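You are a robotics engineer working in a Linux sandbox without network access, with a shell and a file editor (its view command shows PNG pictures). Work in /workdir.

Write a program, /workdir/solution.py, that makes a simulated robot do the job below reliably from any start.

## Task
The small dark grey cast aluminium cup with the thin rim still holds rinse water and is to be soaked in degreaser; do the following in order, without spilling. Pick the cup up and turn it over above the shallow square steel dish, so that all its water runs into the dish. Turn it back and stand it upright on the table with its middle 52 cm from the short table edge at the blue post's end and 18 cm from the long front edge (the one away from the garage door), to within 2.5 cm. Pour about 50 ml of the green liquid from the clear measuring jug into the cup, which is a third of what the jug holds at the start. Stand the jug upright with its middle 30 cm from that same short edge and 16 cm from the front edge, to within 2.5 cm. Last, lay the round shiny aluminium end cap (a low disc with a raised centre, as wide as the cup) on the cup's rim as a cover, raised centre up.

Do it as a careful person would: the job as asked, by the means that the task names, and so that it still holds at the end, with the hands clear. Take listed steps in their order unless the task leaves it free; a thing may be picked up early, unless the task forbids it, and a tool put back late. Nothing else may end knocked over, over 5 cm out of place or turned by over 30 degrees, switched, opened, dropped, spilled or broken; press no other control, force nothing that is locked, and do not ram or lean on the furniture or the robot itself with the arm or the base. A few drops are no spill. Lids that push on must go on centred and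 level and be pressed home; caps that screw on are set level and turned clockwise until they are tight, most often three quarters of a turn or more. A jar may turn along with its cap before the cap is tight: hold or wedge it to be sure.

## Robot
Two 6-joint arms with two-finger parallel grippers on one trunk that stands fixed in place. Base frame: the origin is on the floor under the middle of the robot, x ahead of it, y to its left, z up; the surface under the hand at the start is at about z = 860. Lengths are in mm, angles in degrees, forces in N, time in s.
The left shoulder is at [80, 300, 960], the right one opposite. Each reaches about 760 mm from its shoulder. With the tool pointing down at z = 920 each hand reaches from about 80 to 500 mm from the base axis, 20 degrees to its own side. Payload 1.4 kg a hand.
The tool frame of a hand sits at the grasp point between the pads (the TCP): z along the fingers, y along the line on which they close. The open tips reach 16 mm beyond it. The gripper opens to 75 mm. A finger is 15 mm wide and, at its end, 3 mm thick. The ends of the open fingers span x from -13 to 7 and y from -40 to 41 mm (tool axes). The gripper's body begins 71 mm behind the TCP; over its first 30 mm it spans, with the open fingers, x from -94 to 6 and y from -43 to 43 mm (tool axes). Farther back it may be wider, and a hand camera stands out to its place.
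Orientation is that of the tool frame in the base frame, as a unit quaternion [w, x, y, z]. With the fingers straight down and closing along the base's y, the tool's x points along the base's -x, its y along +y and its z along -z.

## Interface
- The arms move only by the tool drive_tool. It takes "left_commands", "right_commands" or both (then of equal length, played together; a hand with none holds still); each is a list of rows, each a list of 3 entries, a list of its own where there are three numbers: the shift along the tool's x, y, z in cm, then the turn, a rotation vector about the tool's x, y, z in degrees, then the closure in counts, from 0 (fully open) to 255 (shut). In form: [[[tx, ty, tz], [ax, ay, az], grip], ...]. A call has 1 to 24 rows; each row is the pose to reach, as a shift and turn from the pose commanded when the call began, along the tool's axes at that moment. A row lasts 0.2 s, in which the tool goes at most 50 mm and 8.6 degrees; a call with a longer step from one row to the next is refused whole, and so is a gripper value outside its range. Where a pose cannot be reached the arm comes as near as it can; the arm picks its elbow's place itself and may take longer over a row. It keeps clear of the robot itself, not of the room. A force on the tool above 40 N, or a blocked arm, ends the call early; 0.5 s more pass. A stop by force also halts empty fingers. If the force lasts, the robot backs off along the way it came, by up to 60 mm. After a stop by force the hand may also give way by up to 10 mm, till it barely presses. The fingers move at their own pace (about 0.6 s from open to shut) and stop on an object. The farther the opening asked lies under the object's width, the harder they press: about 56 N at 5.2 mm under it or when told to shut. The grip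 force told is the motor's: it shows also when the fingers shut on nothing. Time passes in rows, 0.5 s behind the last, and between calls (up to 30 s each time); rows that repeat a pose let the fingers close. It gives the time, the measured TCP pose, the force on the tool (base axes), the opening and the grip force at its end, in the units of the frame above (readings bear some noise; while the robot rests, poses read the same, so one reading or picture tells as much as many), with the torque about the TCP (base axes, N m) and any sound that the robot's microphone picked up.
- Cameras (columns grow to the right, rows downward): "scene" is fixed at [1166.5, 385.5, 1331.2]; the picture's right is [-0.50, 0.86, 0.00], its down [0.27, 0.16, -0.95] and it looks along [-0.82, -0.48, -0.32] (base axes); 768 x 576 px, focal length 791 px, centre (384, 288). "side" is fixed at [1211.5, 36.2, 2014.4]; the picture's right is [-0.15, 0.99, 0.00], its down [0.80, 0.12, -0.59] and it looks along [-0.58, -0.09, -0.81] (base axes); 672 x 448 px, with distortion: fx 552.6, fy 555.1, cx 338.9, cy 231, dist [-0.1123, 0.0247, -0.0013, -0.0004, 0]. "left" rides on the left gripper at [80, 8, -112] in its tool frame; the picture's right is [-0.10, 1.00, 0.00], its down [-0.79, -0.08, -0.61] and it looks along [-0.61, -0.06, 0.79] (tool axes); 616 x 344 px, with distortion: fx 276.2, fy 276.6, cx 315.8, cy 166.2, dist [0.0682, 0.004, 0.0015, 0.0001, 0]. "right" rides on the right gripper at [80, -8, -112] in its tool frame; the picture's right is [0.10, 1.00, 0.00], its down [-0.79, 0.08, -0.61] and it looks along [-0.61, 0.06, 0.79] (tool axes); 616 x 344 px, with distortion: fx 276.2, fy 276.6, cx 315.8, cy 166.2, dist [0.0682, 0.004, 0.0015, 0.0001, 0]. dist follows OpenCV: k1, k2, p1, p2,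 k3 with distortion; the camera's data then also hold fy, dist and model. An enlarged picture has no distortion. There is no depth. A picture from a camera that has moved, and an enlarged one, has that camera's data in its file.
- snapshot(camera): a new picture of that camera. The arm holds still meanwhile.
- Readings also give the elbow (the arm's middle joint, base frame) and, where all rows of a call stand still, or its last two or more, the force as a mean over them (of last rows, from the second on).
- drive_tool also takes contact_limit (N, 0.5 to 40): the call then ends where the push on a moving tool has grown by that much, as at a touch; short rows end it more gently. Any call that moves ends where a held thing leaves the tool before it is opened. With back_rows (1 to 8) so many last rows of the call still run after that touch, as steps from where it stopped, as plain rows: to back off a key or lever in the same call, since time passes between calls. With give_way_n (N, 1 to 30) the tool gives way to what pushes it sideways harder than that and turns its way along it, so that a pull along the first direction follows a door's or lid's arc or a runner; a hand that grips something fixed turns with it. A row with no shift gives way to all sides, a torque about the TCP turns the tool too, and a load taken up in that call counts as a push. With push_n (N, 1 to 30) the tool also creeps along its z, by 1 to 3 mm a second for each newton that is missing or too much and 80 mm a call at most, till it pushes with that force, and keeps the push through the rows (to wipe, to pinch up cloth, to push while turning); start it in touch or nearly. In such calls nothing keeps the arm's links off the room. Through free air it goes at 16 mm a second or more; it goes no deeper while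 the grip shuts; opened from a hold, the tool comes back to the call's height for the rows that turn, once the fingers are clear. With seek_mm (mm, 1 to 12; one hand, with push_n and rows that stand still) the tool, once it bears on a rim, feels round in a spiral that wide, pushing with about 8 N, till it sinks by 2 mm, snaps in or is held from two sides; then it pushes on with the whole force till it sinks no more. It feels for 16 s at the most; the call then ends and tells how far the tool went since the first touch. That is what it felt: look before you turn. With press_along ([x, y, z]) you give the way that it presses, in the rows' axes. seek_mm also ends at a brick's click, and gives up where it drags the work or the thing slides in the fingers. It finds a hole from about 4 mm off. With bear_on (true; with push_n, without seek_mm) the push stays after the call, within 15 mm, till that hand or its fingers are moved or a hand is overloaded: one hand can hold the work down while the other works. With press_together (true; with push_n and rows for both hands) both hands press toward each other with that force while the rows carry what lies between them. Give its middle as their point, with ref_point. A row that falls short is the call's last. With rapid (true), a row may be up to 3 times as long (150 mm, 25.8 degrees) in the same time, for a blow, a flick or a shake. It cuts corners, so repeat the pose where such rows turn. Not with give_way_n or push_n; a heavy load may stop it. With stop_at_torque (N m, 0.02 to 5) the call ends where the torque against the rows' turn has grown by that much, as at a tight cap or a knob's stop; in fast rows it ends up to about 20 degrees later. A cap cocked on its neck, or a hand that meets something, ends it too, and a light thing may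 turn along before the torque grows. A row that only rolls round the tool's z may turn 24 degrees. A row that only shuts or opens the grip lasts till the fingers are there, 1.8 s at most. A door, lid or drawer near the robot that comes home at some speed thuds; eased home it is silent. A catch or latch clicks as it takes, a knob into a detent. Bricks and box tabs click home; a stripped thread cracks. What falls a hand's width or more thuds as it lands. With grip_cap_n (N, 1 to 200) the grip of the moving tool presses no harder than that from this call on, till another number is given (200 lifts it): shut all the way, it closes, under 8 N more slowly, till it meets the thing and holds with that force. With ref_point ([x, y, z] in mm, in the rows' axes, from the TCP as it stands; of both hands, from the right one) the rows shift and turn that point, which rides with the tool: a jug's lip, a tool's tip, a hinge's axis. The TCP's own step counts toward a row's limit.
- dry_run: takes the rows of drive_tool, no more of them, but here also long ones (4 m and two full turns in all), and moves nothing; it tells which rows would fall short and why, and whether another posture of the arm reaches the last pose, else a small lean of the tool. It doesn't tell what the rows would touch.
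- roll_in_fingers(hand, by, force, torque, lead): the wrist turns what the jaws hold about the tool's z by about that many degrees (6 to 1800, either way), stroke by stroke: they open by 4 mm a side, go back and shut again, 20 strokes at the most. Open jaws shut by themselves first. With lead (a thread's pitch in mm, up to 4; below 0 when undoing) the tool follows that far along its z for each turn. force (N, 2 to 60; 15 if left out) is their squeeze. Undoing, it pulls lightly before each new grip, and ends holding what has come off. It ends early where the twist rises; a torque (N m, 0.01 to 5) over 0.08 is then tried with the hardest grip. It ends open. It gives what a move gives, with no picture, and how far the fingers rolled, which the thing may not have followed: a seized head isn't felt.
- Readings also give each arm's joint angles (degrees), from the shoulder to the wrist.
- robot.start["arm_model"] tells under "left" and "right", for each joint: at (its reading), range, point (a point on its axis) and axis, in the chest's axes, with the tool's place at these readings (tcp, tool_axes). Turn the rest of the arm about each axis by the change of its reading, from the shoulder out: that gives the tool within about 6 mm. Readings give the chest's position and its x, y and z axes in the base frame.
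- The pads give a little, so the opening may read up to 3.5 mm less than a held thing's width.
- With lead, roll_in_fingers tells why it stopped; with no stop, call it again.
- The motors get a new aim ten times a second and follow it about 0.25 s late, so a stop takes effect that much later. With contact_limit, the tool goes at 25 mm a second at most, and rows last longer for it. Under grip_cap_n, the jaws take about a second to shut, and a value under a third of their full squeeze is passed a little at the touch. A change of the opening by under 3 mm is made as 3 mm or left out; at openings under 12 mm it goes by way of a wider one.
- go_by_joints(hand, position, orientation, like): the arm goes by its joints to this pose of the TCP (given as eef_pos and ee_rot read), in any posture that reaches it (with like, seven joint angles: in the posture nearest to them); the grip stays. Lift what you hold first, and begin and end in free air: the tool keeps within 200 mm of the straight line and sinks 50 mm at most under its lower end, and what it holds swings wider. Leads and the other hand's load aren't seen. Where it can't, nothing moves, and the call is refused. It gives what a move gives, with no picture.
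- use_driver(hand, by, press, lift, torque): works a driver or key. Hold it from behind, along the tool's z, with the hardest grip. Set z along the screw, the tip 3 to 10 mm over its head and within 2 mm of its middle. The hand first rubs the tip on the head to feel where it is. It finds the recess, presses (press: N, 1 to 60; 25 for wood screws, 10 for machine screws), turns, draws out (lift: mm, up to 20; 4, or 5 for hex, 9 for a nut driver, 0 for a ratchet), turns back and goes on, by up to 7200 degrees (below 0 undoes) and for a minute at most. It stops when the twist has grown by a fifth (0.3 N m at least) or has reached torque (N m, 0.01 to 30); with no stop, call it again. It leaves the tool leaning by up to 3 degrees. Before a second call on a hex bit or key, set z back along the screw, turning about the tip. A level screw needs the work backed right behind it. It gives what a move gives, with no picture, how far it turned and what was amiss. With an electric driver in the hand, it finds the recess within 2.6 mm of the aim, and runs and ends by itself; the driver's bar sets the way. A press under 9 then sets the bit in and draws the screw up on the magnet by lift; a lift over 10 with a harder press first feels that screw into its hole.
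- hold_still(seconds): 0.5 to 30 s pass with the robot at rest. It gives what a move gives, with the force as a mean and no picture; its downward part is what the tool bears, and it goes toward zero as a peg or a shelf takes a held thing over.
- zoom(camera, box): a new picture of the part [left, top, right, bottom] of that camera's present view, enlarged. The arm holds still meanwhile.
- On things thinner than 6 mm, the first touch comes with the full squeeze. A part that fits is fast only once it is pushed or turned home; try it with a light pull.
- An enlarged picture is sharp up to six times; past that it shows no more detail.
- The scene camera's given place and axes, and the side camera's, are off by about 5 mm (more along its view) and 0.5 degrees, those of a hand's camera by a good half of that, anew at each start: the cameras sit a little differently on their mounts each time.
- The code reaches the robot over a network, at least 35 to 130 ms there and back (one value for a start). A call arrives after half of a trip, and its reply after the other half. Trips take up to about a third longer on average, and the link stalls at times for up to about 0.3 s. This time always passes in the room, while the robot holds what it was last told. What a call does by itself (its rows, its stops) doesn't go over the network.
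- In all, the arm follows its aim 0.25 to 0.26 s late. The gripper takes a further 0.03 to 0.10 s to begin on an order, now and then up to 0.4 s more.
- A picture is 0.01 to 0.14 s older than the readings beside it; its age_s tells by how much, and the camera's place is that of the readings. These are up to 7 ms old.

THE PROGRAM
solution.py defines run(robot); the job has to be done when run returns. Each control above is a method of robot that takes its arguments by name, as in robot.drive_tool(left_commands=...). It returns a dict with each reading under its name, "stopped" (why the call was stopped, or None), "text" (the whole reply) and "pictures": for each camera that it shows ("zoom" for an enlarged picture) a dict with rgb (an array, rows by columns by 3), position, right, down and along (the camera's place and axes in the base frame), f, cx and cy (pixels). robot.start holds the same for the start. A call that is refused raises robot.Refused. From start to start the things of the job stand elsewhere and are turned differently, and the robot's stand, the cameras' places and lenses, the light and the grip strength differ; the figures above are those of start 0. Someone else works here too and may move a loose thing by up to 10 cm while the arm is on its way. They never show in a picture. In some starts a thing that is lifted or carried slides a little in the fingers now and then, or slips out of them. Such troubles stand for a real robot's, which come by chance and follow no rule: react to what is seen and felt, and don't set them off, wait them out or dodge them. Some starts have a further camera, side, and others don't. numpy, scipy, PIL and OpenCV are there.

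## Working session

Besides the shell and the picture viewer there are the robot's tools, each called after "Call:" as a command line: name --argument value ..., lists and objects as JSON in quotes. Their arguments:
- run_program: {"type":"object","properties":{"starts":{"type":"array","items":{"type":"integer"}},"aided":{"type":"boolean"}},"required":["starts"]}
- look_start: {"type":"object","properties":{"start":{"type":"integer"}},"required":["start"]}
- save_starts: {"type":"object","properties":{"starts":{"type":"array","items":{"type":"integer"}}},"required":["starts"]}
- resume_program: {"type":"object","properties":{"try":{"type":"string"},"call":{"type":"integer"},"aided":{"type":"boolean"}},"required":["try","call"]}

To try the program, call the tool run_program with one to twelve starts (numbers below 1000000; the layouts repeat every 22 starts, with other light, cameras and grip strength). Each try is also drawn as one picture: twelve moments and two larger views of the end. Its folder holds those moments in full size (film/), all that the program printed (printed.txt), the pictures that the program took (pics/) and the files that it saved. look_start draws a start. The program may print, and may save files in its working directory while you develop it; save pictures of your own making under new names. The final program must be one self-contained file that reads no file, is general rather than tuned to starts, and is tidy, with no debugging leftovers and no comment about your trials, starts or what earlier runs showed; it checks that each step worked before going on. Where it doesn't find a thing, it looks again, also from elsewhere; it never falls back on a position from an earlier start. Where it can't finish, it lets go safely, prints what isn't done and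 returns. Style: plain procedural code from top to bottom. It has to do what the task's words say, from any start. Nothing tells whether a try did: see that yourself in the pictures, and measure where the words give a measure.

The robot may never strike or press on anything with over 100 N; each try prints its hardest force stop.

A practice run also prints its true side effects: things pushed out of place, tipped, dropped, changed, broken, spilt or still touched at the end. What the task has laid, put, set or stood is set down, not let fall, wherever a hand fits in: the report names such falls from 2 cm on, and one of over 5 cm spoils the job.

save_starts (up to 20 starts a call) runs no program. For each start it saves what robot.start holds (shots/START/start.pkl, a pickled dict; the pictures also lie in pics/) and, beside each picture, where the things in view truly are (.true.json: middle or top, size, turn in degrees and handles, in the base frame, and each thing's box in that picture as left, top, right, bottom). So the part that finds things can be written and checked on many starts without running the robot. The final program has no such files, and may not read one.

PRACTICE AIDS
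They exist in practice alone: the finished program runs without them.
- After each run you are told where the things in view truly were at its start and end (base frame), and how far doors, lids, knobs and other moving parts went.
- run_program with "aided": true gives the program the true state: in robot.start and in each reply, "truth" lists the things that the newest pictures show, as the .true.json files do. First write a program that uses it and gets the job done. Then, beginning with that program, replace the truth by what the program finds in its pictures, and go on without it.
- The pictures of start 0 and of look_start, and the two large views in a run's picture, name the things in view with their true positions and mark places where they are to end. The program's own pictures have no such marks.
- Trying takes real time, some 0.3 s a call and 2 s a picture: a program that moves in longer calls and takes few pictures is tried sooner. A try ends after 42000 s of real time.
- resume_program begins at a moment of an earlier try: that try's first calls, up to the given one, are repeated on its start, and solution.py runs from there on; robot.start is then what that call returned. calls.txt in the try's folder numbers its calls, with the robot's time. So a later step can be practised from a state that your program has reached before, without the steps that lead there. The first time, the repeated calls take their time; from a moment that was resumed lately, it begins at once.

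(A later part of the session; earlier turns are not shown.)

Call:
run_program --starts '[0,1,6,7,12,16]' --aided true

```text
start 0: the program ran to its end; ended at 449 s after 297 calls; force stops 0; side effects: none; picture: runs/015_start0/film.png
truly, at the start (base frame, mm): cast filter bowl middle [614.0, -58.0, 888.0], turned 128.0 degrees; square weighing dish middle [522.0, -298.0, 866.0], turned -68.0 degrees; table front strip top [525.0, -320.0, 860.0], turned -90.0 degrees; measuring jug middle [578.0, 94.0, 932.0], turned -90.0 degrees; round bearing end cap middle [640.0, -150.0, 868.0], turned -90.0 degrees; steel spur gear middle [725.0, -455.0, 874.0], turned -90.0 degrees; set-screw shaft collar middle [700.0, -530.0, 867.0], turned -90.0 degrees; dark v-belt sheave middle [804.0, 252.0, 872.0], turned -90.0 degrees; split coupling cover middle [810.0, 376.0, 892.0], turned -90.0 degrees; scrubbing brush middle [815.0, -465.0, 877.0], turned -8.0 degrees
truly, at the end (base frame, mm): cast filter bowl middle [572.0, -54.0, 888.0], turned 112.0 degrees; square weighing dish middle [522.0, -298.0, 866.0], turned -68.0 degrees; table front strip top [525.0, -320.0, 860.0], turned -90.0 degrees; measuring jug middle [555.0, 158.0, 932.0], turned -89.0 degrees; round bearing end cap middle [570.0, -53.0, 923.0], turned -78.0 degrees
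truly, parts that move: bearing inner ring turns from 0 (shut) to 360 (open) degrees: 0 at the start, 0 to 0 on the way, 0 at the end; short puller jaw turns from -4 (shut) to 45 (open) degrees: -0 at the start, -0 to -0 on the way, -0 at the end; long puller jaw turns from -4 (shut) to 45 (open) degrees: -0 at the start, -0 to -0 on the way, -0 at the end
Done. The cup holds about 62 ml.

start 1: the program ran to its end; ended at 477 s after 314 calls; force stops 0; side effects: none; picture: runs/015_start1/film.png
truly, at the start (base frame, mm): cast filter bowl middle [587.0, 103.0, 888.0], turned -75.0 degrees; square weighing dish middle [452.0, -132.0, 866.0], turned 89.0 degrees; table front strip top [525.0, -220.0, 860.0], turned -90.0 degrees; measuring jug middle [575.0, 340.0, 932.0], turned -90.0 degrees; round bearing end cap middle [595.0, -173.0, 868.0], turned 159.0 degrees; set-screw shaft collar middle [700.0, -430.0, 867.0], turned -90.0 degrees; steel spur gear middle [725.0, -355.0, 874.0], turned -90.0 degrees; tin with rust-guard oil middle [715.0, -545.0, 882.0], turned -90.0 degrees; dark v-belt sheave middle [804.0, 352.0, 872.0], turned -90.0 degrees; scrubbing brush middle [815.0, -365.0, 877.0], turned -8.0 degrees; bearing inner ring middle [821.0, 213.0, 892.0], turned to 0.0 degrees (shut 0.0, open 360.0); black pillow block bearing middle [823.0, 213.0, 893.0], turned -90.0 degrees; push-type grease gun middle [822.0, -455.0, 879.0], turned 2.0 degrees
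truly, at the end (base frame, mm): cast filter bowl middle [567.0, 47.0, 888.0], turned -79.0 degrees; square weighing dish middle [452.0, -132.0, 866.0], turned 89.0 degrees; table front strip top [525.0, -220.0, 860.0], turned -90.0 degrees; measuring jug middle [555.0, 258.0, 932.0], turned -89.0 degrees; round bearing end cap middle [562.0, 44.0, 923.0], turned 179.0 degrees
truly, parts that move: bearing inner ring turns from 0 (shut) to 360 (open) degrees: 0 at the start, 0 to 0 on the way, 0 at the end; long puller jaw turns from -4 (shut) to 45 (open) degrees: -0 at the start, -0 to -0 on the way, -0 at the end; short puller jaw turns from -4 (shut) to 45 (open) degrees: -0 at the start, -0 to -0 on the way, -0 at the end; puller forcing screw turns from 0 (shut) to 6912 (open) degrees: 1440 at the start, 1440 to 1440 on the way, 1440 at the end; grease gun nozzle slides from 0 (shut) to 14 (open) mm: -0 at the start, -0 to -0 on the way, -0 at the end
Done. The cup holds about 57 ml.

start 6: the program crashed; ended at 82 s after 67 calls; force stops 0; side effects: filter bowl is still touched; picture: runs/015_start6/film.png
truly, at the start (base frame, mm): cast filter bowl middle [577.0, -20.0, 888.0], turned 37.0 degrees; square weighing dish middle [542.0, -175.0, 866.0], turned 97.0 degrees; table front strip top [575.0, -220.0, 860.0], turned -90.0 degrees; measuring jug middle [680.0, 357.0, 932.0], turned -90.0 degrees; round bearing end cap middle [690.0, -50.0, 868.0], turned -90.0 degrees; set-screw shaft collar middle [750.0, -430.0, 867.0], turned -90.0 degrees; steel spur gear middle [775.0, -355.0, 874.0], turned -90.0 degrees; tin with rust-guard oil middle [765.0, -545.0, 882.0], turned -90.0 degrees
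truly, at the end (base frame, mm): cast filter bowl middle [581.0, -21.0, 889.0], turned 32.0 degrees; square weighing dish middle [542.0, -175.0, 866.0], turned 97.0 degrees; table front strip top [575.0, -220.0, 860.0], turned -90.0 degrees; measuring jug middle [680.0, 357.0, 932.0], turned -90.0 degrees; round bearing end cap middle [690.0, -50.0, 868.0], turned -90.0 degrees; bearing inner ring middle [871.0, 213.0, 892.0], turned to 0.0 degrees (shut 0.0, open 360.0); black pillow block bearing middle [873.0, 213.0, 893.0], turned -90.0 degrees; steel spur gear middle [775.0, -355.0, 874.0], turned -90.0 degrees; stainless tank lid middle [1000.0, -82.0, 891.0], turned -90.0 degrees; brass terminal plate middle [1019.0, 30.0, 894.0], turned -90.0 degrees; set-screw shaft collar middle [750.0, -430.0, 867.0], turned -90.0 degrees; scrubbing brush middle [865.0, -365.0, 877.0], turned -8.0 degrees
truly, parts that move: bearing inner ring turns from 0 (shut) to 360 (open) degrees: 0 at the start, 0 to 0 on the way, 0 at the end; grease gun nozzle slides from 0 (shut) to 14 (open) mm: -0 at the start, -0 to -0 on the way, -0 at the end
Trouble: the cup has not come up with the fingers.
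Traceback (most recent call last):
  File "solution.py", line 1625, in run
    _run(Tap(robot))
    ~~~~^^^^^^^^^^^^
  File "solution.py", line 1516, in run
    if not attempt(step):
           ~~~~~~~^^^^^^
  File "solution.py", line 1484, in attempt
    recover()
    ~~~~~~~^^
  File "solution.py", line 1609, in g
    try: r=f(*a,**k)
           ~^^^^^^^^
  File "solution.py", line 1464, in recover
    free_hand(hand)
    ~~~~~~~~~^^^^^^
  File "solution.py", line 1458, in free_hand
    rise(hand)
    ~~~~^^^^^^
  File "solution.py", line 498, in rise
    follow(hand, (points, turned[np.maximum.accumulate((spare > 4).argmax(1))]))
    ~~~~~~^^^^^^^^^^^^^^^^^^^^^^^^^^^^^^^^^^^^^^^^^^^^^^^^^^^^^^^^^^^^^^^^^^^^^^
  File "solution.py", line 354, in follow
    if spare.min() < min(0, spare[0] - 1):
       ~~~~~~~~~^^
ValueError: zero-size array to reduction operation minimum which has no identity

start 7: the program ran to its end; ended at 442 s after 305 calls; force stops 0; side effects: none; picture: runs/015_start7/film.png
truly, at the start (base frame, mm): cast filter bowl middle [609.0, 66.0, 888.0], turned -143.0 degrees; square weighing dish middle [478.0, -164.0, 866.0], turned -53.0 degrees; table front strip top [525.0, -220.0, 860.0], turned -90.0 degrees; measuring jug middle [533.0, 315.0, 932.0], turned -90.0 degrees; round bearing end cap middle [640.0, -50.0, 868.0], turned -90.0 degrees; set-screw shaft collar middle [700.0, -430.0, 867.0], turned -90.0 degrees; steel spur gear middle [725.0, -355.0, 874.0], turned -90.0 degrees; tin with rust-guard oil middle [715.0, -545.0, 882.0], turned -90.0 degrees; scrubbing brush middle [815.0, -365.0, 877.0], turned -8.0 degrees; push-type grease gun middle [822.0, -455.0, 879.0], turned 2.0 degrees
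truly, at the end (base frame, mm): cast filter bowl middle [576.0, 47.0, 888.0], turned -143.0 degrees; square weighing dish middle [478.0, -164.0, 866.0], turned -53.0 degrees; table front strip top [525.0, -220.0, 860.0], turned -90.0 degrees; measuring jug middle [553.0, 252.0, 932.0], turned -90.0 degrees; round bearing end cap middle [573.0, 46.0, 923.0], turned -80.0 degrees
truly, parts that move: bearing inner ring turns from 0 (shut) to 360 (open) degrees: 0 at the start, 0 to 0 on the way, 0 at the end; short puller jaw turns from -4 (shut) to 45 (open) degrees: -0 at the start, -0 to -0 on the way, -0 at the end; long puller jaw turns from -4 (shut) to 45 (open) degrees: -0 at the start, -0 to -0 on the way, -0 at the end
Done. The cup holds about 53 ml.

start 12: the program crashed; ended at 410 s after 277 calls; force stops 0; side effects: end cap is still touched; picture: runs/015_start12/film.png
truly, at the start (base frame, mm): cast filter bowl middle [580.0, -12.0, 888.0], turned 36.0 degrees; square weighing dish middle [630.0, -197.0, 866.0], turned 0.0 degrees; table front strip top [575.0, -220.0, 860.0], turned -90.0 degrees; measuring jug middle [683.0, 256.0, 932.0], turned -90.0 degrees; round bearing end cap middle [690.0, -50.0, 868.0], turned -90.0 degrees; set-screw shaft collar middle [750.0, -430.0, 867.0], turned -90.0 degrees; steel spur gear middle [775.0, -355.0, 874.0], turned -90.0 degrees; tin with rust-guard oil middle [765.0, -545.0, 882.0], turned -90.0 degrees
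truly, at the end (base frame, mm): cast filter bowl middle [617.0, 47.0, 888.0], turned 35.0 degrees; square weighing dish middle [630.0, -197.0, 866.0], turned 0.0 degrees; table front strip top [575.0, -220.0, 860.0], turned -90.0 degrees; measuring jug middle [606.0, 257.0, 932.0], turned -85.0 degrees; round bearing end cap middle [688.0, -54.0, 886.0], turned -90.0 degrees; steel spur gear middle [775.0, -355.0, 874.0], turned -90.0 degrees; stainless tank lid middle [1000.0, -82.0, 891.0], turned -90.0 degrees; bearing inner ring middle [871.0, 213.0, 892.0], turned to 0.0 degrees (shut 0.0, open 360.0); black pillow block bearing middle [873.0, 213.0, 893.0], turned -90.0 degrees; brass terminal plate middle [1019.0, 30.0, 894.0], turned -90.0 degrees; scrubbing brush middle [865.0, -365.0, 877.0], turned -8.0 degrees; set-screw shaft collar middle [750.0, -430.0, 867.0], turned -90.0 degrees; flanged bronze bush middle [1062.0, 16.0, 896.0], turned -82.0 degrees; corroded stub shaft middle [1015.0, 139.0, 874.0], turned -90.0 degrees; clevis pin middle [1087.0, -11.0, 891.0], turned -104.0 degrees; push-type grease gun middle [872.0, -455.0, 879.0], turned 2.0 degrees
truly, parts that move: bearing inner ring turns from 0 (shut) to 360 (open) degrees: 0 at the start, 0 to 0 on the way, 0 at the end; grease gun nozzle slides from 0 (shut) to 14 (open) mm: -0 at the start, -0 to -0 on the way, -0 at the end; long puller jaw turns from -4 (shut) to 45 (open) degrees: -0 at the start, -0 to -0 on the way, -0 at the end; short puller jaw turns from -4 (shut) to 45 (open) degrees: -0 at the start, -0 to -0 on the way, -0 at the end
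Trouble: the right arm has no clear way.
Traceback (most recent call last):
  File "solution.py", line 1625, in run
    _run(Tap(robot))
    ~~~~^^^^^^^^^^^^
  File "solution.py", line 1516, in run
    if not attempt(step):
           ~~~~~~~^^^^^^
  File "solution.py", line 1484, in attempt
    recover()
    ~~~~~~~^^
  File "solution.py", line 1609, in g
    try: r=f(*a,**k)
           ~^^^^^^^^
  File "solution.py", line 1464, in recover
    free_hand(hand)
    ~~~~~~~~~^^^^^^
  File "solution.py", line 1458, in free_hand
    rise(hand)
    ~~~~^^^^^^
  File "solution.py", line 498, in rise
    follow(hand, (points, turned[np.maximum.accumulate((spare > 4).argmax(1))]))
    ~~~~~~^^^^^^^^^^^^^^^^^^^^^^^^^^^^^^^^^^^^^^^^^^^^^^^^^^^^^^^^^^^^^^^^^^^^^^
  File "solution.py", line 354, in follow
    if spare.min() < min(0, spare[0] - 1):
       ~~~~~~~~~^^
ValueError: zero-size array to reduction operation minimum which has no identity

start 16: the program crashed; ended at 169 s after 100 calls; force stops 0; side effects: filter bowl is still touched; picture: runs/015_start16/film.png
truly, at the start (base frame, mm): cast filter bowl middle [580.0, -137.0, 888.0], turned -56.0 degrees; square weighing dish middle [561.0, -284.0, 866.0], turned -143.0 degrees; table front strip top [625.0, -270.0, 860.0], turned -90.0 degrees; measuring jug middle [647.0, 309.0, 932.0], turned -90.0 degrees; round bearing end cap middle [703.0, -187.0, 868.0], turned 160.0 degrees; steel spur gear middle [825.0, -405.0, 874.0], turned -90.0 degrees
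truly, at the end (base frame, mm): cast filter bowl middle [560.0, -256.0, 915.0], turned -138.0 degrees; square weighing dish middle [561.0, -284.0, 866.0], turned -143.0 degrees; table front strip top [625.0, -270.0, 860.0], turned -90.0 degrees; measuring jug middle [647.0, 309.0, 932.0], turned -90.0 degrees; round bearing end cap middle [703.0, -187.0, 868.0], turned 160.0 degrees; steel spur gear middle [825.0, -405.0, 874.0], turned -90.0 degrees; set-screw shaft collar middle [800.0, -480.0, 867.0], turned -90.0 degrees; scrubbing brush middle [915.0, -415.0, 877.0], turned -8.0 degrees; push-type grease gun middle [922.0, -505.0, 879.0], turned 2.0 degrees
Trouble: the right arm has no clear way.
Traceback (most recent call last):
  File "solution.py", line 1625, in run
    _run(Tap(robot))
    ~~~~^^^^^^^^^^^^
  File "solution.py", line 1516, in run
    if not attempt(step):
           ~~~~~~~^^^^^^
  File "solution.py", line 1484, in attempt
    recover()
    ~~~~~~~^^
  File "solution.py", line 1609, in g
    try: r=f(*a,**k)
           ~^^^^^^^^
  File "solution.py", line 1464, in recover
    free_hand(hand)
    ~~~~~~~~~^^^^^^
  File "solution.py", line 1458, in free_hand
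    rise(hand)
    ~~~~^^^^^^
  File "solution.py", line 498, in rise
    follow(hand, (points, turned[np.maximum.accumulate((spare > 4).argmax(1))]))
    ~~~~~~^^^^^^^^^^^^^^^^^^^^^^^^^^^^^^^^^^^^^^^^^^^^^^^^^^^^^^^^^^^^^^^^^^^^^^
  File "solution.py", line 354, in follow
    if spare.min() < min(0, spare[0] - 1):
       ~~~~~~~~~^^
ValueError: zero-size array to reduction operation minimum which has no identity
```

```bash
cd /workdir/runs; cat 015_start1/dev.txt | cut -c1-190
```

```text
[10 13.8]  fit 0 finger at [380.1, 300.7, 1116.7] moved [0.9, 2.8, -0.2] [0.0, 0.0, 0.0] q 0.82 seen 1.00
[18 23.0]  fit 4 finger at [336.2, -126.2, 1111.6] moved [-2.3, -4.1, 0.3] [0.0, 0.0, 0.0] q 0.78 seen 1.00
[18 23.0] SEARCH jug
[21 26.5]  fit 9 jug at [575.0, 354.6, 864.3] moved [-10.0, 1.6, 4.3] [0.0, 0.0, 0.0] q 0.58 seen 0.91
[21 26.5]  fit 9 jug at [574.3, 354.7, 864.7] moved [-0.7, 0.1, 0.4] [-0.0, -0.0, 0.6] q 0.58 seen 0.91
[22 29.6] SEARCH dish
[25 34.4]  fit 11 dish at [445.9, -135.4, 865.9] moved [8.8, -5.4, 5.9] [0.0, 0.0, -0.7] q 0.83 seen 1.00
[25 34.4] SEARCH cup
[28 39.7]  fit 13 cup at [579.5, 103.4, 867.3] moved [-6.8, 2.4, 7.3] [0.0, 0.0, 0.0] q 0.76 seen 1.00
[28 39.7] SEARCH cap
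[31 44.1]  fit 15 cap at [592.1, -174.5, 860.9] moved [-0.8, 1.0, 0.9] [0.0, 0.0, 0.0] q 0.67 seen 1.00
[31 44.1] DONE survey
[31 44.1] corner [-2.7, -7.0] jug [ 0.3 -0.3] dish [-5.1 -2.7] cup [-4.6  4. ] cap [-2.4 -1.4]
[31 44.1] PICK cup
[39 53.3]  fit 17 cup at [586.7, 104.0, 860.4] moved [4.3, -3.0, 0.4] [0.0, 0.0, 0.0] q 0.73 seen 1.00
[45 58.9]  fit 19 cup at [588.5, 101.7, 860.4] moved [2.9, -2.9, 0.4] [0.0, 0.0, 0.0] q 0.71 seen 1.00
[51 64.5]  fit 21 cup at [586.2, 103.7, 861.1] moved [0.2, -0.0, 1.1] [0.0, 0.0, 0.0] q 0.75 seen 0.82
[54 66.3]  fit 23 cup at [586.8, 102.6, 860.3] moved [1.0, -1.0, 0.5] [-0.1, 0.9, 0.0] q 0.76 seen 0.54
[54 66.3]  fit 23 cup at [586.8, 102.6, 860.3] moved [1.0, -1.0, 0.5] [-0.0, 1.0, 0.0] q 0.75 seen 0.55
[61 73.2]  fit 25 cup at [585.6, 101.2, 878.6] moved [0.4, -0.4, -0.2] [0.2, -0.5, -0.0] q 0.77 seen 0.54
[61 73.2]  fit 25 cup at [585.6, 101.2, 878.6] moved [0.4, -0.4, -0.2] [0.2, -0.4, -0.0] q 0.77 seen 0.54
[61 73.2] picked right err [-0.1, -0.6, -1.8] F [-1.8, -0.7, -3.2] open 62.10 cup at [585.6, 101.2, 878.6] tilt 0.91 true 0 cerr [-5.9, 1.2, 2.1]
[71 95.1]  fit 27 dish at [452.9, -129.5, 855.7] moved [4.8, 5.3, -4.3] [0.0, -0.0, -0.9] q 0.64 seen 0.40
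[73 95.1]  fit 29 cup at [440.3, -102.9, 887.8] moved [-1.2, 0.3, -0.3] [1.3, 1.5, 0.0] q 0.71 seen 0.55
[73 95.1]  fit 29 cup at [440.0, -103.9, 888.8] moved [-1.2, -0.2, 0.9] [-0.2, -0.1, -0.0] q 0.73 seen 0.50
[76 104.5] tip 30 right err [-0.7, -1.3, -0.8] F [2.6, 3.0, -1.4] open 62.10 cup at [432.7, -83.1, 904.6] tilt 29.94 true 27 cerr [-1.9, -2.1, -4.6]
[92 149.5] tip 100 right err [-1.2, -0.3, -1.5] F [-4.5, 0.9, -1.5] open 61.80 cup at [433.6, -86.3, 923.5] tilt 99.80 true 97 cerr [-2.8, 2.0, -7.2]
[95 156.8] tip 135.0 right err [1.2, -0.0, -3.4] F [1.9, -0.4, -2.2] open 61.80 cup at [446.0, -115.6, 1002.6] tilt 134.85 true 132 cerr [-1.0, 2.9, -6.8]
[108 185.6] tip 0 right err [1.0, 1.7, 0.7] F [-1.8, -4.7, -0.6] open 61.80 cup at [441.8, -102.0, 887.7] tilt 0.43 true 2 cerr [-2.2, -0.3, -1.8]
[111 193.1] DONE empty_cup
[111 193.1] corner [-0.0, -7.0] jug [1.  0.2] dish [-1.8 -0.5] cup [143.6 208.3] cap [-1.7 -2.6]
[118 204.8]  fit 31 cup at [571.7, 47.9, 885.7] moved [0.5, -0.0, 0.6] [0.5, -1.6, 0.0] q 0.82 seen 0.50
[118 204.8]  fit 31 cup at [571.6, 47.7, 885.8] moved [0.9, 0.8, 1.1] [1.9, -3.5, 0.0] q 0.82 seen 0.50
[125 211.2]  fit 33 cup at [569.8, 46.8, 867.8] moved [0.3, -0.5, 0.4] [0.9, -2.0, -0.0] q 0.72 seen 0.52
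[125 211.2]  fit 33 cup at [575.1, 51.4, 868.9] moved [4.9, 4.0, 1.0] [-0.5, -1.4, 0.0] q 0.67 seen 0.52
[127 215.5] let go right err [-1.8, 0.0, 2.2] F [-3.4, -0.7, 0.7] open 61.80 cup at [568.1, 48.0, 859.2] tilt 0.19 true 2 cerr [0.2, 1.0, -1.3]
[134 225.0]  fit 35 cup at [564.5, 44.8, 861.1] moved [-3.5, -3.2, 1.1] [0.0, 0.0, 0.0] q 0.73 seen 1.00
[135 229.9] DONE stand cup
[135 229.9] corner [0.0, -7.0] jug [1.  0.3] dish [-1.7 -0.4] cup [-1.9 -0.8] cap [-1.5 -2.8]
[138 232.8]  fit 37 dish at [447.4, -134.2, 859.5] moved [-2.9, -1.8, -0.5] [-0.0, 0.0, 1.4] q 0.82 seen 1.00
[141 236.4]  fit 39 cup at [568.0, 46.8, 862.6] moved [0.3, -0.1, 2.6] [0.0, 0.0, 0.0] q 0.70 seen 1.00
[144 240.5]  fit 41 cap at [594.8, -174.8, 859.3] moved [0.9, 0.8, -0.7] [0.0, 0.0, 0.0] q 0.67 seen 1.00
[147 243.3]  fit 43 jug at [573.7, 352.8, 863.4] moved [-2.3, -2.3, 3.4] [0.0, -0.0, -0.5] q 0.59 seen 0.90
[148 246.1] DONE stand cup
[148 246.1] corner [-0.0, -7.0] jug [ 0.8 -0.9] dish [-2.4 -0.9] cup [1.4 1.4] cap [-1.  -2.3]
[149 248.8] PICK jug
[154 254.6]  fit 45 jug at [575.8, 352.6, 863.2] moved [0.1, -1.5, 3.2] [0.0, -0.0, 0.7] q 0.48 seen 0.71
[161 261.2]  fit 47 jug at [575.7, 354.3, 861.6] moved [0.2, 0.9, 1.6] [-0.0, 0.0, 0.0] q 0.44 seen 0.67
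[169 272.5] picked left err [-0.1, 0.0, 0.8] F [1.9, -0.3, -4.0] open 9.70 jug at [573.7, 351.0, 880.8] tilt 0.91 true 2 cerr [-2.5, -1.0, 2.5]
[177 294.5]  fit 49 cup at [571.3, 45.6, 863.7] moved [3.2, -2.0, 3.7] [0.0, 0.0, 0.0] q 0.68 seen 1.00
[178 296.0] tip 0 left err [-1.9, 1.2, -2.5] F [-3.9, 2.6, -3.4] open 9.70 jug at [472.6, -12.8, 883.3] tilt 0.47 true 2 cerr [-1.5, -1.5, 4.9]
[181 297.2]  fit 51 jug at [474.0, -7.6, 881.5] moved [-0.2, 6.7, -3.8] [-0.7, 2.3, 3.0] q 0.49 seen 0.55
[181 297.2]  fit 51 jug at [476.7, -9.5, 880.4] moved [2.5, 4.9, -4.9] [-1.1, 1.2, 2.2] q 0.46 seen 0.56
[184 305.9] tip 35 left err [0.6, 1.6, 7.5] F [-3.7, 1.3, -4.7] open 9.70 jug at [439.1, -38.2, 924.2] tilt 34.17 true 33 cerr [2.2, 7.2, -1.4]
[190 310.1]  fit 53 jug at [442.5, -43.1, 923.8] moved [3.5, 2.7, 0.7] [1.6, -0.8, -3.4] q 0.48 seen 0.44
[190 310.1]  fit 53 jug at [439.0, -42.7, 918.5] moved [2.0, -2.1, 0.7] [1.7, -0.1, 2.0] q 0.50 seen 0.43
[192 319.0] tip 50 left err [-1.0, 0.8, -3.7] F [-3.3, 0.7, -2.4] open 9.70 jug at [428.7, -42.4, 917.5] tilt 49.38 true 52 cerr [5.4, 2.6, 5.1]
[196 321.2]  fit 55 jug at [426.1, -46.3, 919.4] moved [-0.0, 1.8, -2.4] [0.2, 1.6, 0.6] q 0.31 seen 0.43
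[196 321.2]  fit 55 jug at [425.7, -46.9, 917.8] moved [-3.7, -1.7, -3.2] [1.1, 4.5, 7.1] q 0.34 seen 0.42
[197 325.2] tip 58.0 left err [0.0, 0.1, 0.6] F [-5.6, 1.6, -3.7] open 9.70 jug at [426.3, -46.5, 921.2] tilt 57.73 true 58 cerr [3.6, 5.2, -0.4]
[199 325.2]  fit 57 jug at [424.9, -46.7, 921.2] moved [-1.5, 1.4, -2.5] [-0.4, 1.7, 0.8] q 0.34 seen 0.47
[199 325.2]  fit 57 jug at [424.5, -46.7, 921.6] moved [-1.8, -0.2, 0.4] [2.1, 2.4, 2.4] q 0.37 seen 0.44
[200 327.8] tip 58.0 left err [0.2, 0.4, 1.8] F [-4.8, 1.5, -3.4] open 9.70 jug at [426.7, -47.4, 922.4] tilt 57.98 true 58 cerr [1.8, 5.8, -0.4]
[204 329.9]  fit 59 jug at [427.4, -47.0, 921.4] moved [-0.6, 1.3, -1.6] [0.3, 1.5, 0.7] q 0.34 seen 0.47
[204 329.9]  fit 59 jug at [426.9, -46.1, 920.3] moved [0.3, 0.7, -0.2] [3.4, 2.3, 1.9] q 0.38 seen 0.46
[205 333.7] tip 61.0 left err [0.6, -1.4, 2.0] F [-2.1, -0.2, -2.3] open 9.70 jug at [427.3, -47.4, 923.2] tilt 60.09 true 61 cerr [2.6, 5.0, 1.3]
[205 333.7] brink left err [0.6, -1.4, 2.0] F [-2.1, -0.2, -2.3] open 9.70 jug at [427.3, -47.4, 923.2] tilt 60.09 true 61 cerr [2.6, 5.0, 1.3]
[206 338.8] brisk 76.22 left err [4.8, -0.1, -3.1] F [4.2, -0.3, -2.8] open 9.50 jug at [430.6, -47.8, 917.6] tilt 56.55 true 57 cerr [1.1, 2.2, 1.1]
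[212 349.2] tip 0 left err [-1.5, 0.3, 9.8] F [0.7, -0.5, 1.3] open 9.50 jug at [474.0, -14.7, 895.5] tilt 0.86 true 0 cerr [-0.9, 1.0, 4.0]
[217 352.5]  fit 62 cup at [568.6, 46.6, 861.3] moved [0.3, -1.5, 1.3] [0.0, 0.0, 0.0] q 0.74 seen 1.00
[217 352.5] MEASURED 56.65
[217 352.5] DONE dose
[217 352.5] corner [-0.5, -7.0] jug [101.3 368.6] dish [-2.8 -0.7] cup [0.3 2. ] cap [-2.  -1.9]
[227 368.6]  fit 64 jug at [549.7, 274.4, 882.0] moved [0.1, 0.5, -2.0] [-1.0, 0.4, -1.1] q 0.54 seen 0.49
[227 368.6]  fit 64 jug at [549.6, 272.7, 882.9] moved [1.5, -2.6, -0.5] [-0.9, 0.4, 1.9] q 0.60 seen 0.50
[231 372.2]  fit 66 jug at [549.6, 278.2, 870.7] moved [0.2, 2.5, -1.4] [-0.5, -0.1, 0.8] q 0.52 seen 0.47
[231 372.2]  fit 66 jug at [549.5, 277.6, 870.7] moved [-0.1, 1.3, 0.6] [-1.2, -0.1, 4.9] q 0.61 seen 0.49
[233 379.1] let go left err [2.7, -0.8, 4.2] F [0.9, -0.8, 0.6] open 9.50 jug at [553.1, 274.3, 861.4] tilt 1.07 true 2 cerr [-1.0, 2.2, -0.2]
[241 395.9]  fit 68 jug at [555.2, 272.2, 860.4] moved [2.1, -2.1, 0.4] [-0.0, 0.0, 1.1] q 0.56 seen 0.82
[242 398.5] DONE stand jug
[242 398.5] corner [-0.5, -7.0] jug [ 0.7 -0.8] dish [-2.8 -0.7] cup [0.3 2. ] cap [-2.  -1.9]
[245 400.9]  fit 70 jug at [553.9, 270.8, 861.2] moved [-1.6, -1.4, 1.2] [-0.0, 0.0, 0.3] q 0.57 seen 0.81
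[249 406.3]  fit 72 dish at [448.2, -132.9, 860.0] moved [-1.1, -0.2, -0.0] [0.0, -0.0, -0.4] q 0.81 seen 1.00
[252 409.9]  fit 74 cup at [566.4, 48.0, 862.2] moved [-1.8, -0.4, 2.2] [0.0, 0.0, 0.0] q 0.76 seen 1.00
[255 413.9]  fit 76 cap at [594.8, -173.7, 858.6] moved [1.6, 1.0, -1.4] [0.0, 0.0, 0.0] q 0.66 seen 1.00
[255 413.9] DONE stand cup
[255 413.9] corner [-0.5, -7.0] jug [-0.  -1.5] dish [-3.  -0.8] cup [0.2 2.4] cap [-1.6 -1.5]
[255 413.9] DONE stand jug
[255 413.9] corner [-0.5, -7.0] jug [-0.  -1.5] dish [-3.  -0.8] cup [0.2 2.4] cap [-1.6 -1.5]
[255 413.9] PICK cap
[260 418.6]  fit 78 cap at [595.2, -173.4, 858.9] moved [1.8, 1.1, -1.1] [0.0, 0.0, 0.0] q 0.64 seen 1.00
[265 423.1]  fit 80 cap at [595.7, -172.2, 858.9] moved [1.9, 2.0, -1.1] [0.0, 0.0, 0.0] q 0.60 seen 1.00
[272 429.6]  fit 82 cap at [592.3, -171.0, 858.5] moved [-2.1, 2.9, -1.5] [0.0, 0.0, 0.0] q 0.48 seen 1.00
[276 433.0]  fit 84 cap at [596.2, -174.0, 859.2] moved [2.5, -0.5, -0.7] [0.1, -1.2, -0.0] q 0.53 seen 0.89
[276 433.0]  fit 84 cap at [598.8, -175.2, 858.8] moved [5.0, -1.7, -1.1] [0.6, -1.9, -0.0] q 0.56 seen 0.89
[282 438.9]  fit 86 cap at [599.8, -172.8, 879.5] moved [5.0, -0.2, -1.1] [-0.1, -0.8, -0.0] q 0.51 seen 0.88
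[282 438.9]  fit 86 cap at [601.9, -171.8, 878.9] moved [7.2, 0.8, -1.6] [0.1, -1.4, 0.0] q 0.54 seen 0.89
[282 438.9] picked right err [0.0, 0.2, 0.9] F [2.7, 0.8, -1.6] open 61.00 cap at [599.8, -172.8, 879.5] tilt 2.02 true 0 cerr [4.5, 2.2, -1.0]
[290 449.9]  fit 88 cap at [565.2, 47.7, 945.9] moved [1.6, 0.9, -1.4] [-0.8, -0.2, 0.0] q 0.44 seen 0.86
[290 449.9]  fit 88 cap at [569.2, 50.3, 944.8] moved [0.9, 1.9, -1.2] [1.0, 0.0, -0.0] q 0.51 seen 0.89
[292 449.9]  fit 90 cup at [566.2, 47.2, 863.3] moved [-2.2, -0.7, 3.3] [0.0, 0.0, 0.0] q 0.71 seen 0.88
[298 455.7]  fit 92 cap at [568.6, 47.9, 925.7] moved [0.3, -0.2, 1.4] [-0.2, -0.2, 0.0] q 0.59 seen 0.88
[298 455.7]  fit 92 cap at [568.6, 47.8, 925.7] moved [0.3, -0.3, 1.4] [-0.2, -0.2, 0.0] q 0.59 seen 0.88
[300 455.7]  fit 94 cup at [568.3, 47.4, 860.9] moved [0.1, -0.7, 0.9] [0.0, 0.0, 0.0] q 0.70 seen 0.58
[304 462.1] let go right err [-0.4, 0.4, 2.7] F [3.8, 2.4, 0.8] open 61.00 cap at [567.8, 48.5, 914.7] tilt 0.16 true 2 cerr [5.8, 4.5, -1.8]
[310 471.2]  fit 96 cap at [567.4, 47.0, 909.7] moved [-0.4, -1.5, -5.3] [0.0, 0.0, 0.0] q 0.55 seen 1.00
[311 476.7] DONE cover_cup
[311 476.7] corner [-0.2, -7.0] jug [ 0.1 -1.5] dish [-2.8 -0.9] cup [1.4 1. ] cap [3.1 1.3]
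```

```bash
cd /workdir/runs; tail -n 16 015_start6/dev.txt | cut -c1-190; echo; tail -n 12 015_start12/dev.txt | cut -c1-190; echo; tail -n 24 015_start16/dev.txt | cut -c1-190; for s in 0 7 12; do grep -E 'brink|brisk|MEAS' 015_start$s/dev.txt | cut -c1-190; done
```

```text
[28 37.4] SEARCH cap
[31 44.4]  fit 15 cap at [768.1, -354.1, 864.8] moved [-0.7, 1.8, 4.8] [0.0, 0.0, 0.0] q 0.17 seen 1.00
[35 53.0]  fit 17 cap at [686.2, -48.7, 864.1] moved [-2.1, 2.7, 4.1] [0.0, 0.0, 0.0] q 0.65 seen 1.00
[35 53.0] DONE survey
[35 53.0] corner [0.7, -8.9] jug [5.1 2.5] dish [-2.1 -1.4] cup [-1.9  0.1] cap [-1.9  2.5]
[35 53.0] PICK cup
[43 61.7]  fit 19 cup at [578.8, -19.6, 858.1] moved [3.7, 0.3, -1.9] [0.0, 0.0, 0.0] q 0.72 seen 1.00
[50 67.5]  fit 21 cup at [580.3, -20.4, 858.6] moved [3.2, -0.6, -1.4] [0.0, 0.0, 0.0] q 0.66 seen 1.00
[57 73.4]  fit 23 cup at [579.3, -19.5, 859.6] moved [1.1, 0.4, -0.4] [0.0, 0.0, 0.0] q 0.83 seen 0.87
[60 75.0]  fit 25 cup at [579.7, -21.2, 860.3] moved [0.9, -1.4, 0.3] [-0.3, -1.2, 0.0] q 0.83 seen 0.54
[60 75.0]  fit 25 cup at [579.4, -21.5, 860.0] moved [0.5, -1.8, -0.0] [-1.2, -0.3, -0.0] q 0.84 seen 0.54
[67 81.8]  fit 27 cup at [580.8, -21.9, 887.6] moved [-0.8, 0.1, -0.8] [-0.6, 2.0, -0.0] q 0.35 seen 0.54
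[67 81.8]  fit 27 cup at [589.5, -25.5, 892.7] moved [7.9, -3.4, 4.4] [-0.3, -4.2, 0.0] q 0.44 seen 0.73
[67 81.8] TROUBLE in pick_up the cup has not come up with the fingers
[67 81.8] TROUBLE in empty_cup the cup has not come up with the fingers
[67 81.8] RECOVER

[248 383.5] corner [-0.1, -10.7] jug [ 3.6 -2.9] dish [-3.3  0.7] cup [-0.5  1.6] cap [-0.7  1.9]
[248 383.5] PICK cap
[255 391.3]  fit 80 cap at [692.9, -51.2, 859.3] moved [3.6, -3.1, -0.7] [0.0, 0.0, 0.0] q 0.57 seen 1.00
[262 397.3]  fit 82 cap at [694.3, -47.3, 858.2] moved [4.3, 1.8, -1.8] [0.0, 0.0, 0.0] q 0.51 seen 1.00
[266 400.2]  fit 84 cap at [688.2, -48.3, 858.8] moved [-2.5, 0.4, -1.2] [0.0, 0.0, 0.0] q 0.46 seen 1.00
[270 403.1]  fit 86 cap at [692.5, -49.4, 859.8] moved [1.8, -0.2, -0.2] [0.8, -1.4, 0.0] q 0.62 seen 0.81
[270 403.1]  fit 86 cap at [688.8, -48.7, 866.6] moved [-1.8, 0.5, 6.7] [0.7, -0.6, 0.0] q 0.66 seen 0.79
[277 409.6]  fit 88 cap at [687.3, -50.0, 877.0] moved [-0.3, 1.0, 3.2] [-0.9, 3.2, 0.0] q 0.55 seen 0.80
[277 409.6]  fit 88 cap at [691.8, -48.7, 876.7] moved [4.2, 2.4, 2.9] [-0.8, 2.2, 0.0] q 0.57 seen 0.82
[277 409.6] picked right err [-2.2, -1.5, -6.7] F [-13.3, -5.4, -2.5] open 60.90 cap at [687.3, -50.0, 877.0] tilt 3.53 true 1 cerr [-0.2, 4.0, -1.5]
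[277 409.6] TROUBLE in cover_cup the right arm has no clear way
[277 409.6] RECOVER

[28 37.0] SEARCH cap
[31 41.1]  fit 15 cap at [703.4, -187.1, 859.9] moved [3.0, 4.5, -0.1] [0.0, 0.0, 0.0] q 0.65 seen 1.00
[31 41.1] DONE survey
[31 41.1] corner [1.5, -4.6] jug [ 5.4 -0.7] dish [-5.3 -1.1] cup [-1.1 -0.9] cap [ 0.3 -0.1]
[31 41.1] PICK cup
[37 47.3]  fit 17 cup at [583.2, -140.3, 856.9] moved [4.3, -2.3, -3.1] [0.0, 0.0, 0.0] q 0.79 seen 1.00
[41 50.4]  fit 19 cup at [583.8, -138.7, 857.1] moved [2.9, 0.4, -2.9] [0.0, 0.0, 0.0] q 0.69 seen 1.00
[48 56.6]  fit 21 cup at [581.0, -136.8, 858.6] moved [-0.9, 2.0, -1.4] [0.0, 0.0, 0.0] q 0.86 seen 0.79
[51 58.3]  fit 23 cup at [581.8, -140.7, 860.1] moved [0.1, -2.1, 0.1] [-0.1, 0.4, 0.0] q 0.82 seen 0.54
[51 58.3]  fit 23 cup at [581.7, -140.7, 860.2] moved [0.0, -2.2, 0.2] [-0.0, 0.1, 0.0] q 0.82 seen 0.54
[57 63.7]  fit 25 cup at [580.0, -142.7, 880.8] moved [0.0, -1.0, -0.0] [-0.2, 1.0, -0.0] q 0.79 seen 0.54
[57 63.7]  fit 25 cup at [579.9, -142.7, 880.7] moved [-0.0, -1.1, -0.1] [-0.3, 1.2, -0.0] q 0.78 seen 0.54
[57 63.7] picked right err [-0.1, 0.4, 0.3] F [3.4, 0.6, -0.6] open 61.60 cup at [580.0, -142.7, 880.8] tilt 1.86 true 1 cerr [1.8, -2.4, 0.3]
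[66 83.5]  fit 27 dish at [559.0, -290.5, 859.4] moved [1.8, -5.5, -0.6] [0.0, 0.0, -1.2] q 0.58 seen 0.51
[68 83.5]  fit 29 cup at [560.9, -256.2, 885.7] moved [0.5, -1.2, -0.5] [0.1, -0.3, 0.0] q 0.68 seen 0.52
[68 83.5]  fit 29 cup at [561.5, -255.4, 885.9] moved [2.1, -0.2, -0.3] [-0.1, -1.4, -0.0] q 0.71 seen 0.52
[71 92.7] tip 30 right err [-0.4, -1.4, -0.2] F [5.4, 1.3, -0.1] open 61.20 cup at [560.1, -235.2, 905.0] tilt 29.40 true 27 cerr [1.4, -2.7, -0.1]
[82 130.1] tip 100 right err [-0.6, -0.5, -1.5] F [-0.3, 1.4, -1.5] open 61.20 cup at [559.9, -238.5, 935.6] tilt 100.01 true 98 cerr [-0.8, -1.5, -0.2]
[85 136.7] tip 130.0 right err [-1.1, -0.5, 0.4] F [0.6, -1.5, 0.2] open 61.20 cup at [557.7, -264.7, 1000.9] tilt 130.40 true 128 cerr [-1.6, -0.6, -0.9]
[97 163.0] tip 0 right err [1.7, 1.9, 2.4] F [1.4, 1.1, 0.2] open 61.20 cup at [561.0, -254.6, 889.5] tilt 0.64 true 5 cerr [-0.1, 0.1, -0.0]
[100 169.4] DONE empty_cup
[100 169.4] corner [2.7, -2.1] jug [5.4 3. ] dish [-3.6 -2.8] cup [ 21.4 116.5] cap [ 1.9 -0.3]
[100 169.4] TROUBLE in stand the right arm has no clear way
[100 169.4] RECOVER
[191 314.7] brink left err [0.4, 0.1, 0.8] F [-0.7, 0.0, -1.3] open 9.50 jug at [416.8, -125.2, 922.1] tilt 60.52 true 61 cerr [1.9, 5.2, -0.2]
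[192 319.7] brisk 76.22 left err [2.5, 1.0, -9.7] F [1.9, -1.2, -4.6] open 9.50 jug at [416.4, -123.0, 911.2] tilt 57.00 true 57 cerr [0.4, 3.5, 0.2]
[202 332.4] MEASURED 61.58
[196 307.3] brink left err [2.0, -2.0, 6.6] F [0.1, -0.5, -1.9] open 9.40 jug at [434.7, -50.8, 928.0] tilt 60.88 true 61 cerr [4.0, 0.8, -0.6]
[197 312.5] brisk 76.22 left err [3.9, 0.9, -3.2] F [7.5, -2.9, -1.8] open 9.40 jug at [436.5, -47.6, 917.7] tilt 56.45 true 56 cerr [2.8, -1.6, 0.2]
[209 326.8] MEASURED 52.95
[202 311.3] brink left err [-3.5, 1.0, 2.4] F [-1.4, 0.2, -2.5] open 9.50 jug at [474.0, -49.8, 923.6] tilt 60.63 true 61 cerr [3.2, 7.9, -1.8]
[203 316.3] brisk 76.22 left err [3.3, 1.2, 3.2] F [3.5, -0.9, -2.5] open 9.40 jug at [482.2, -51.3, 924.1] tilt 56.17 true 56 cerr [1.9, 5.6, -1.1]
[213 328.0] MEASURED 49.26
```

```bash
cd /workdir/dev; python show.py 015_start1 3 600 82 84 86 88 92 94 96 015_start6:25 015_start6:27
```

```text
(no output)
```

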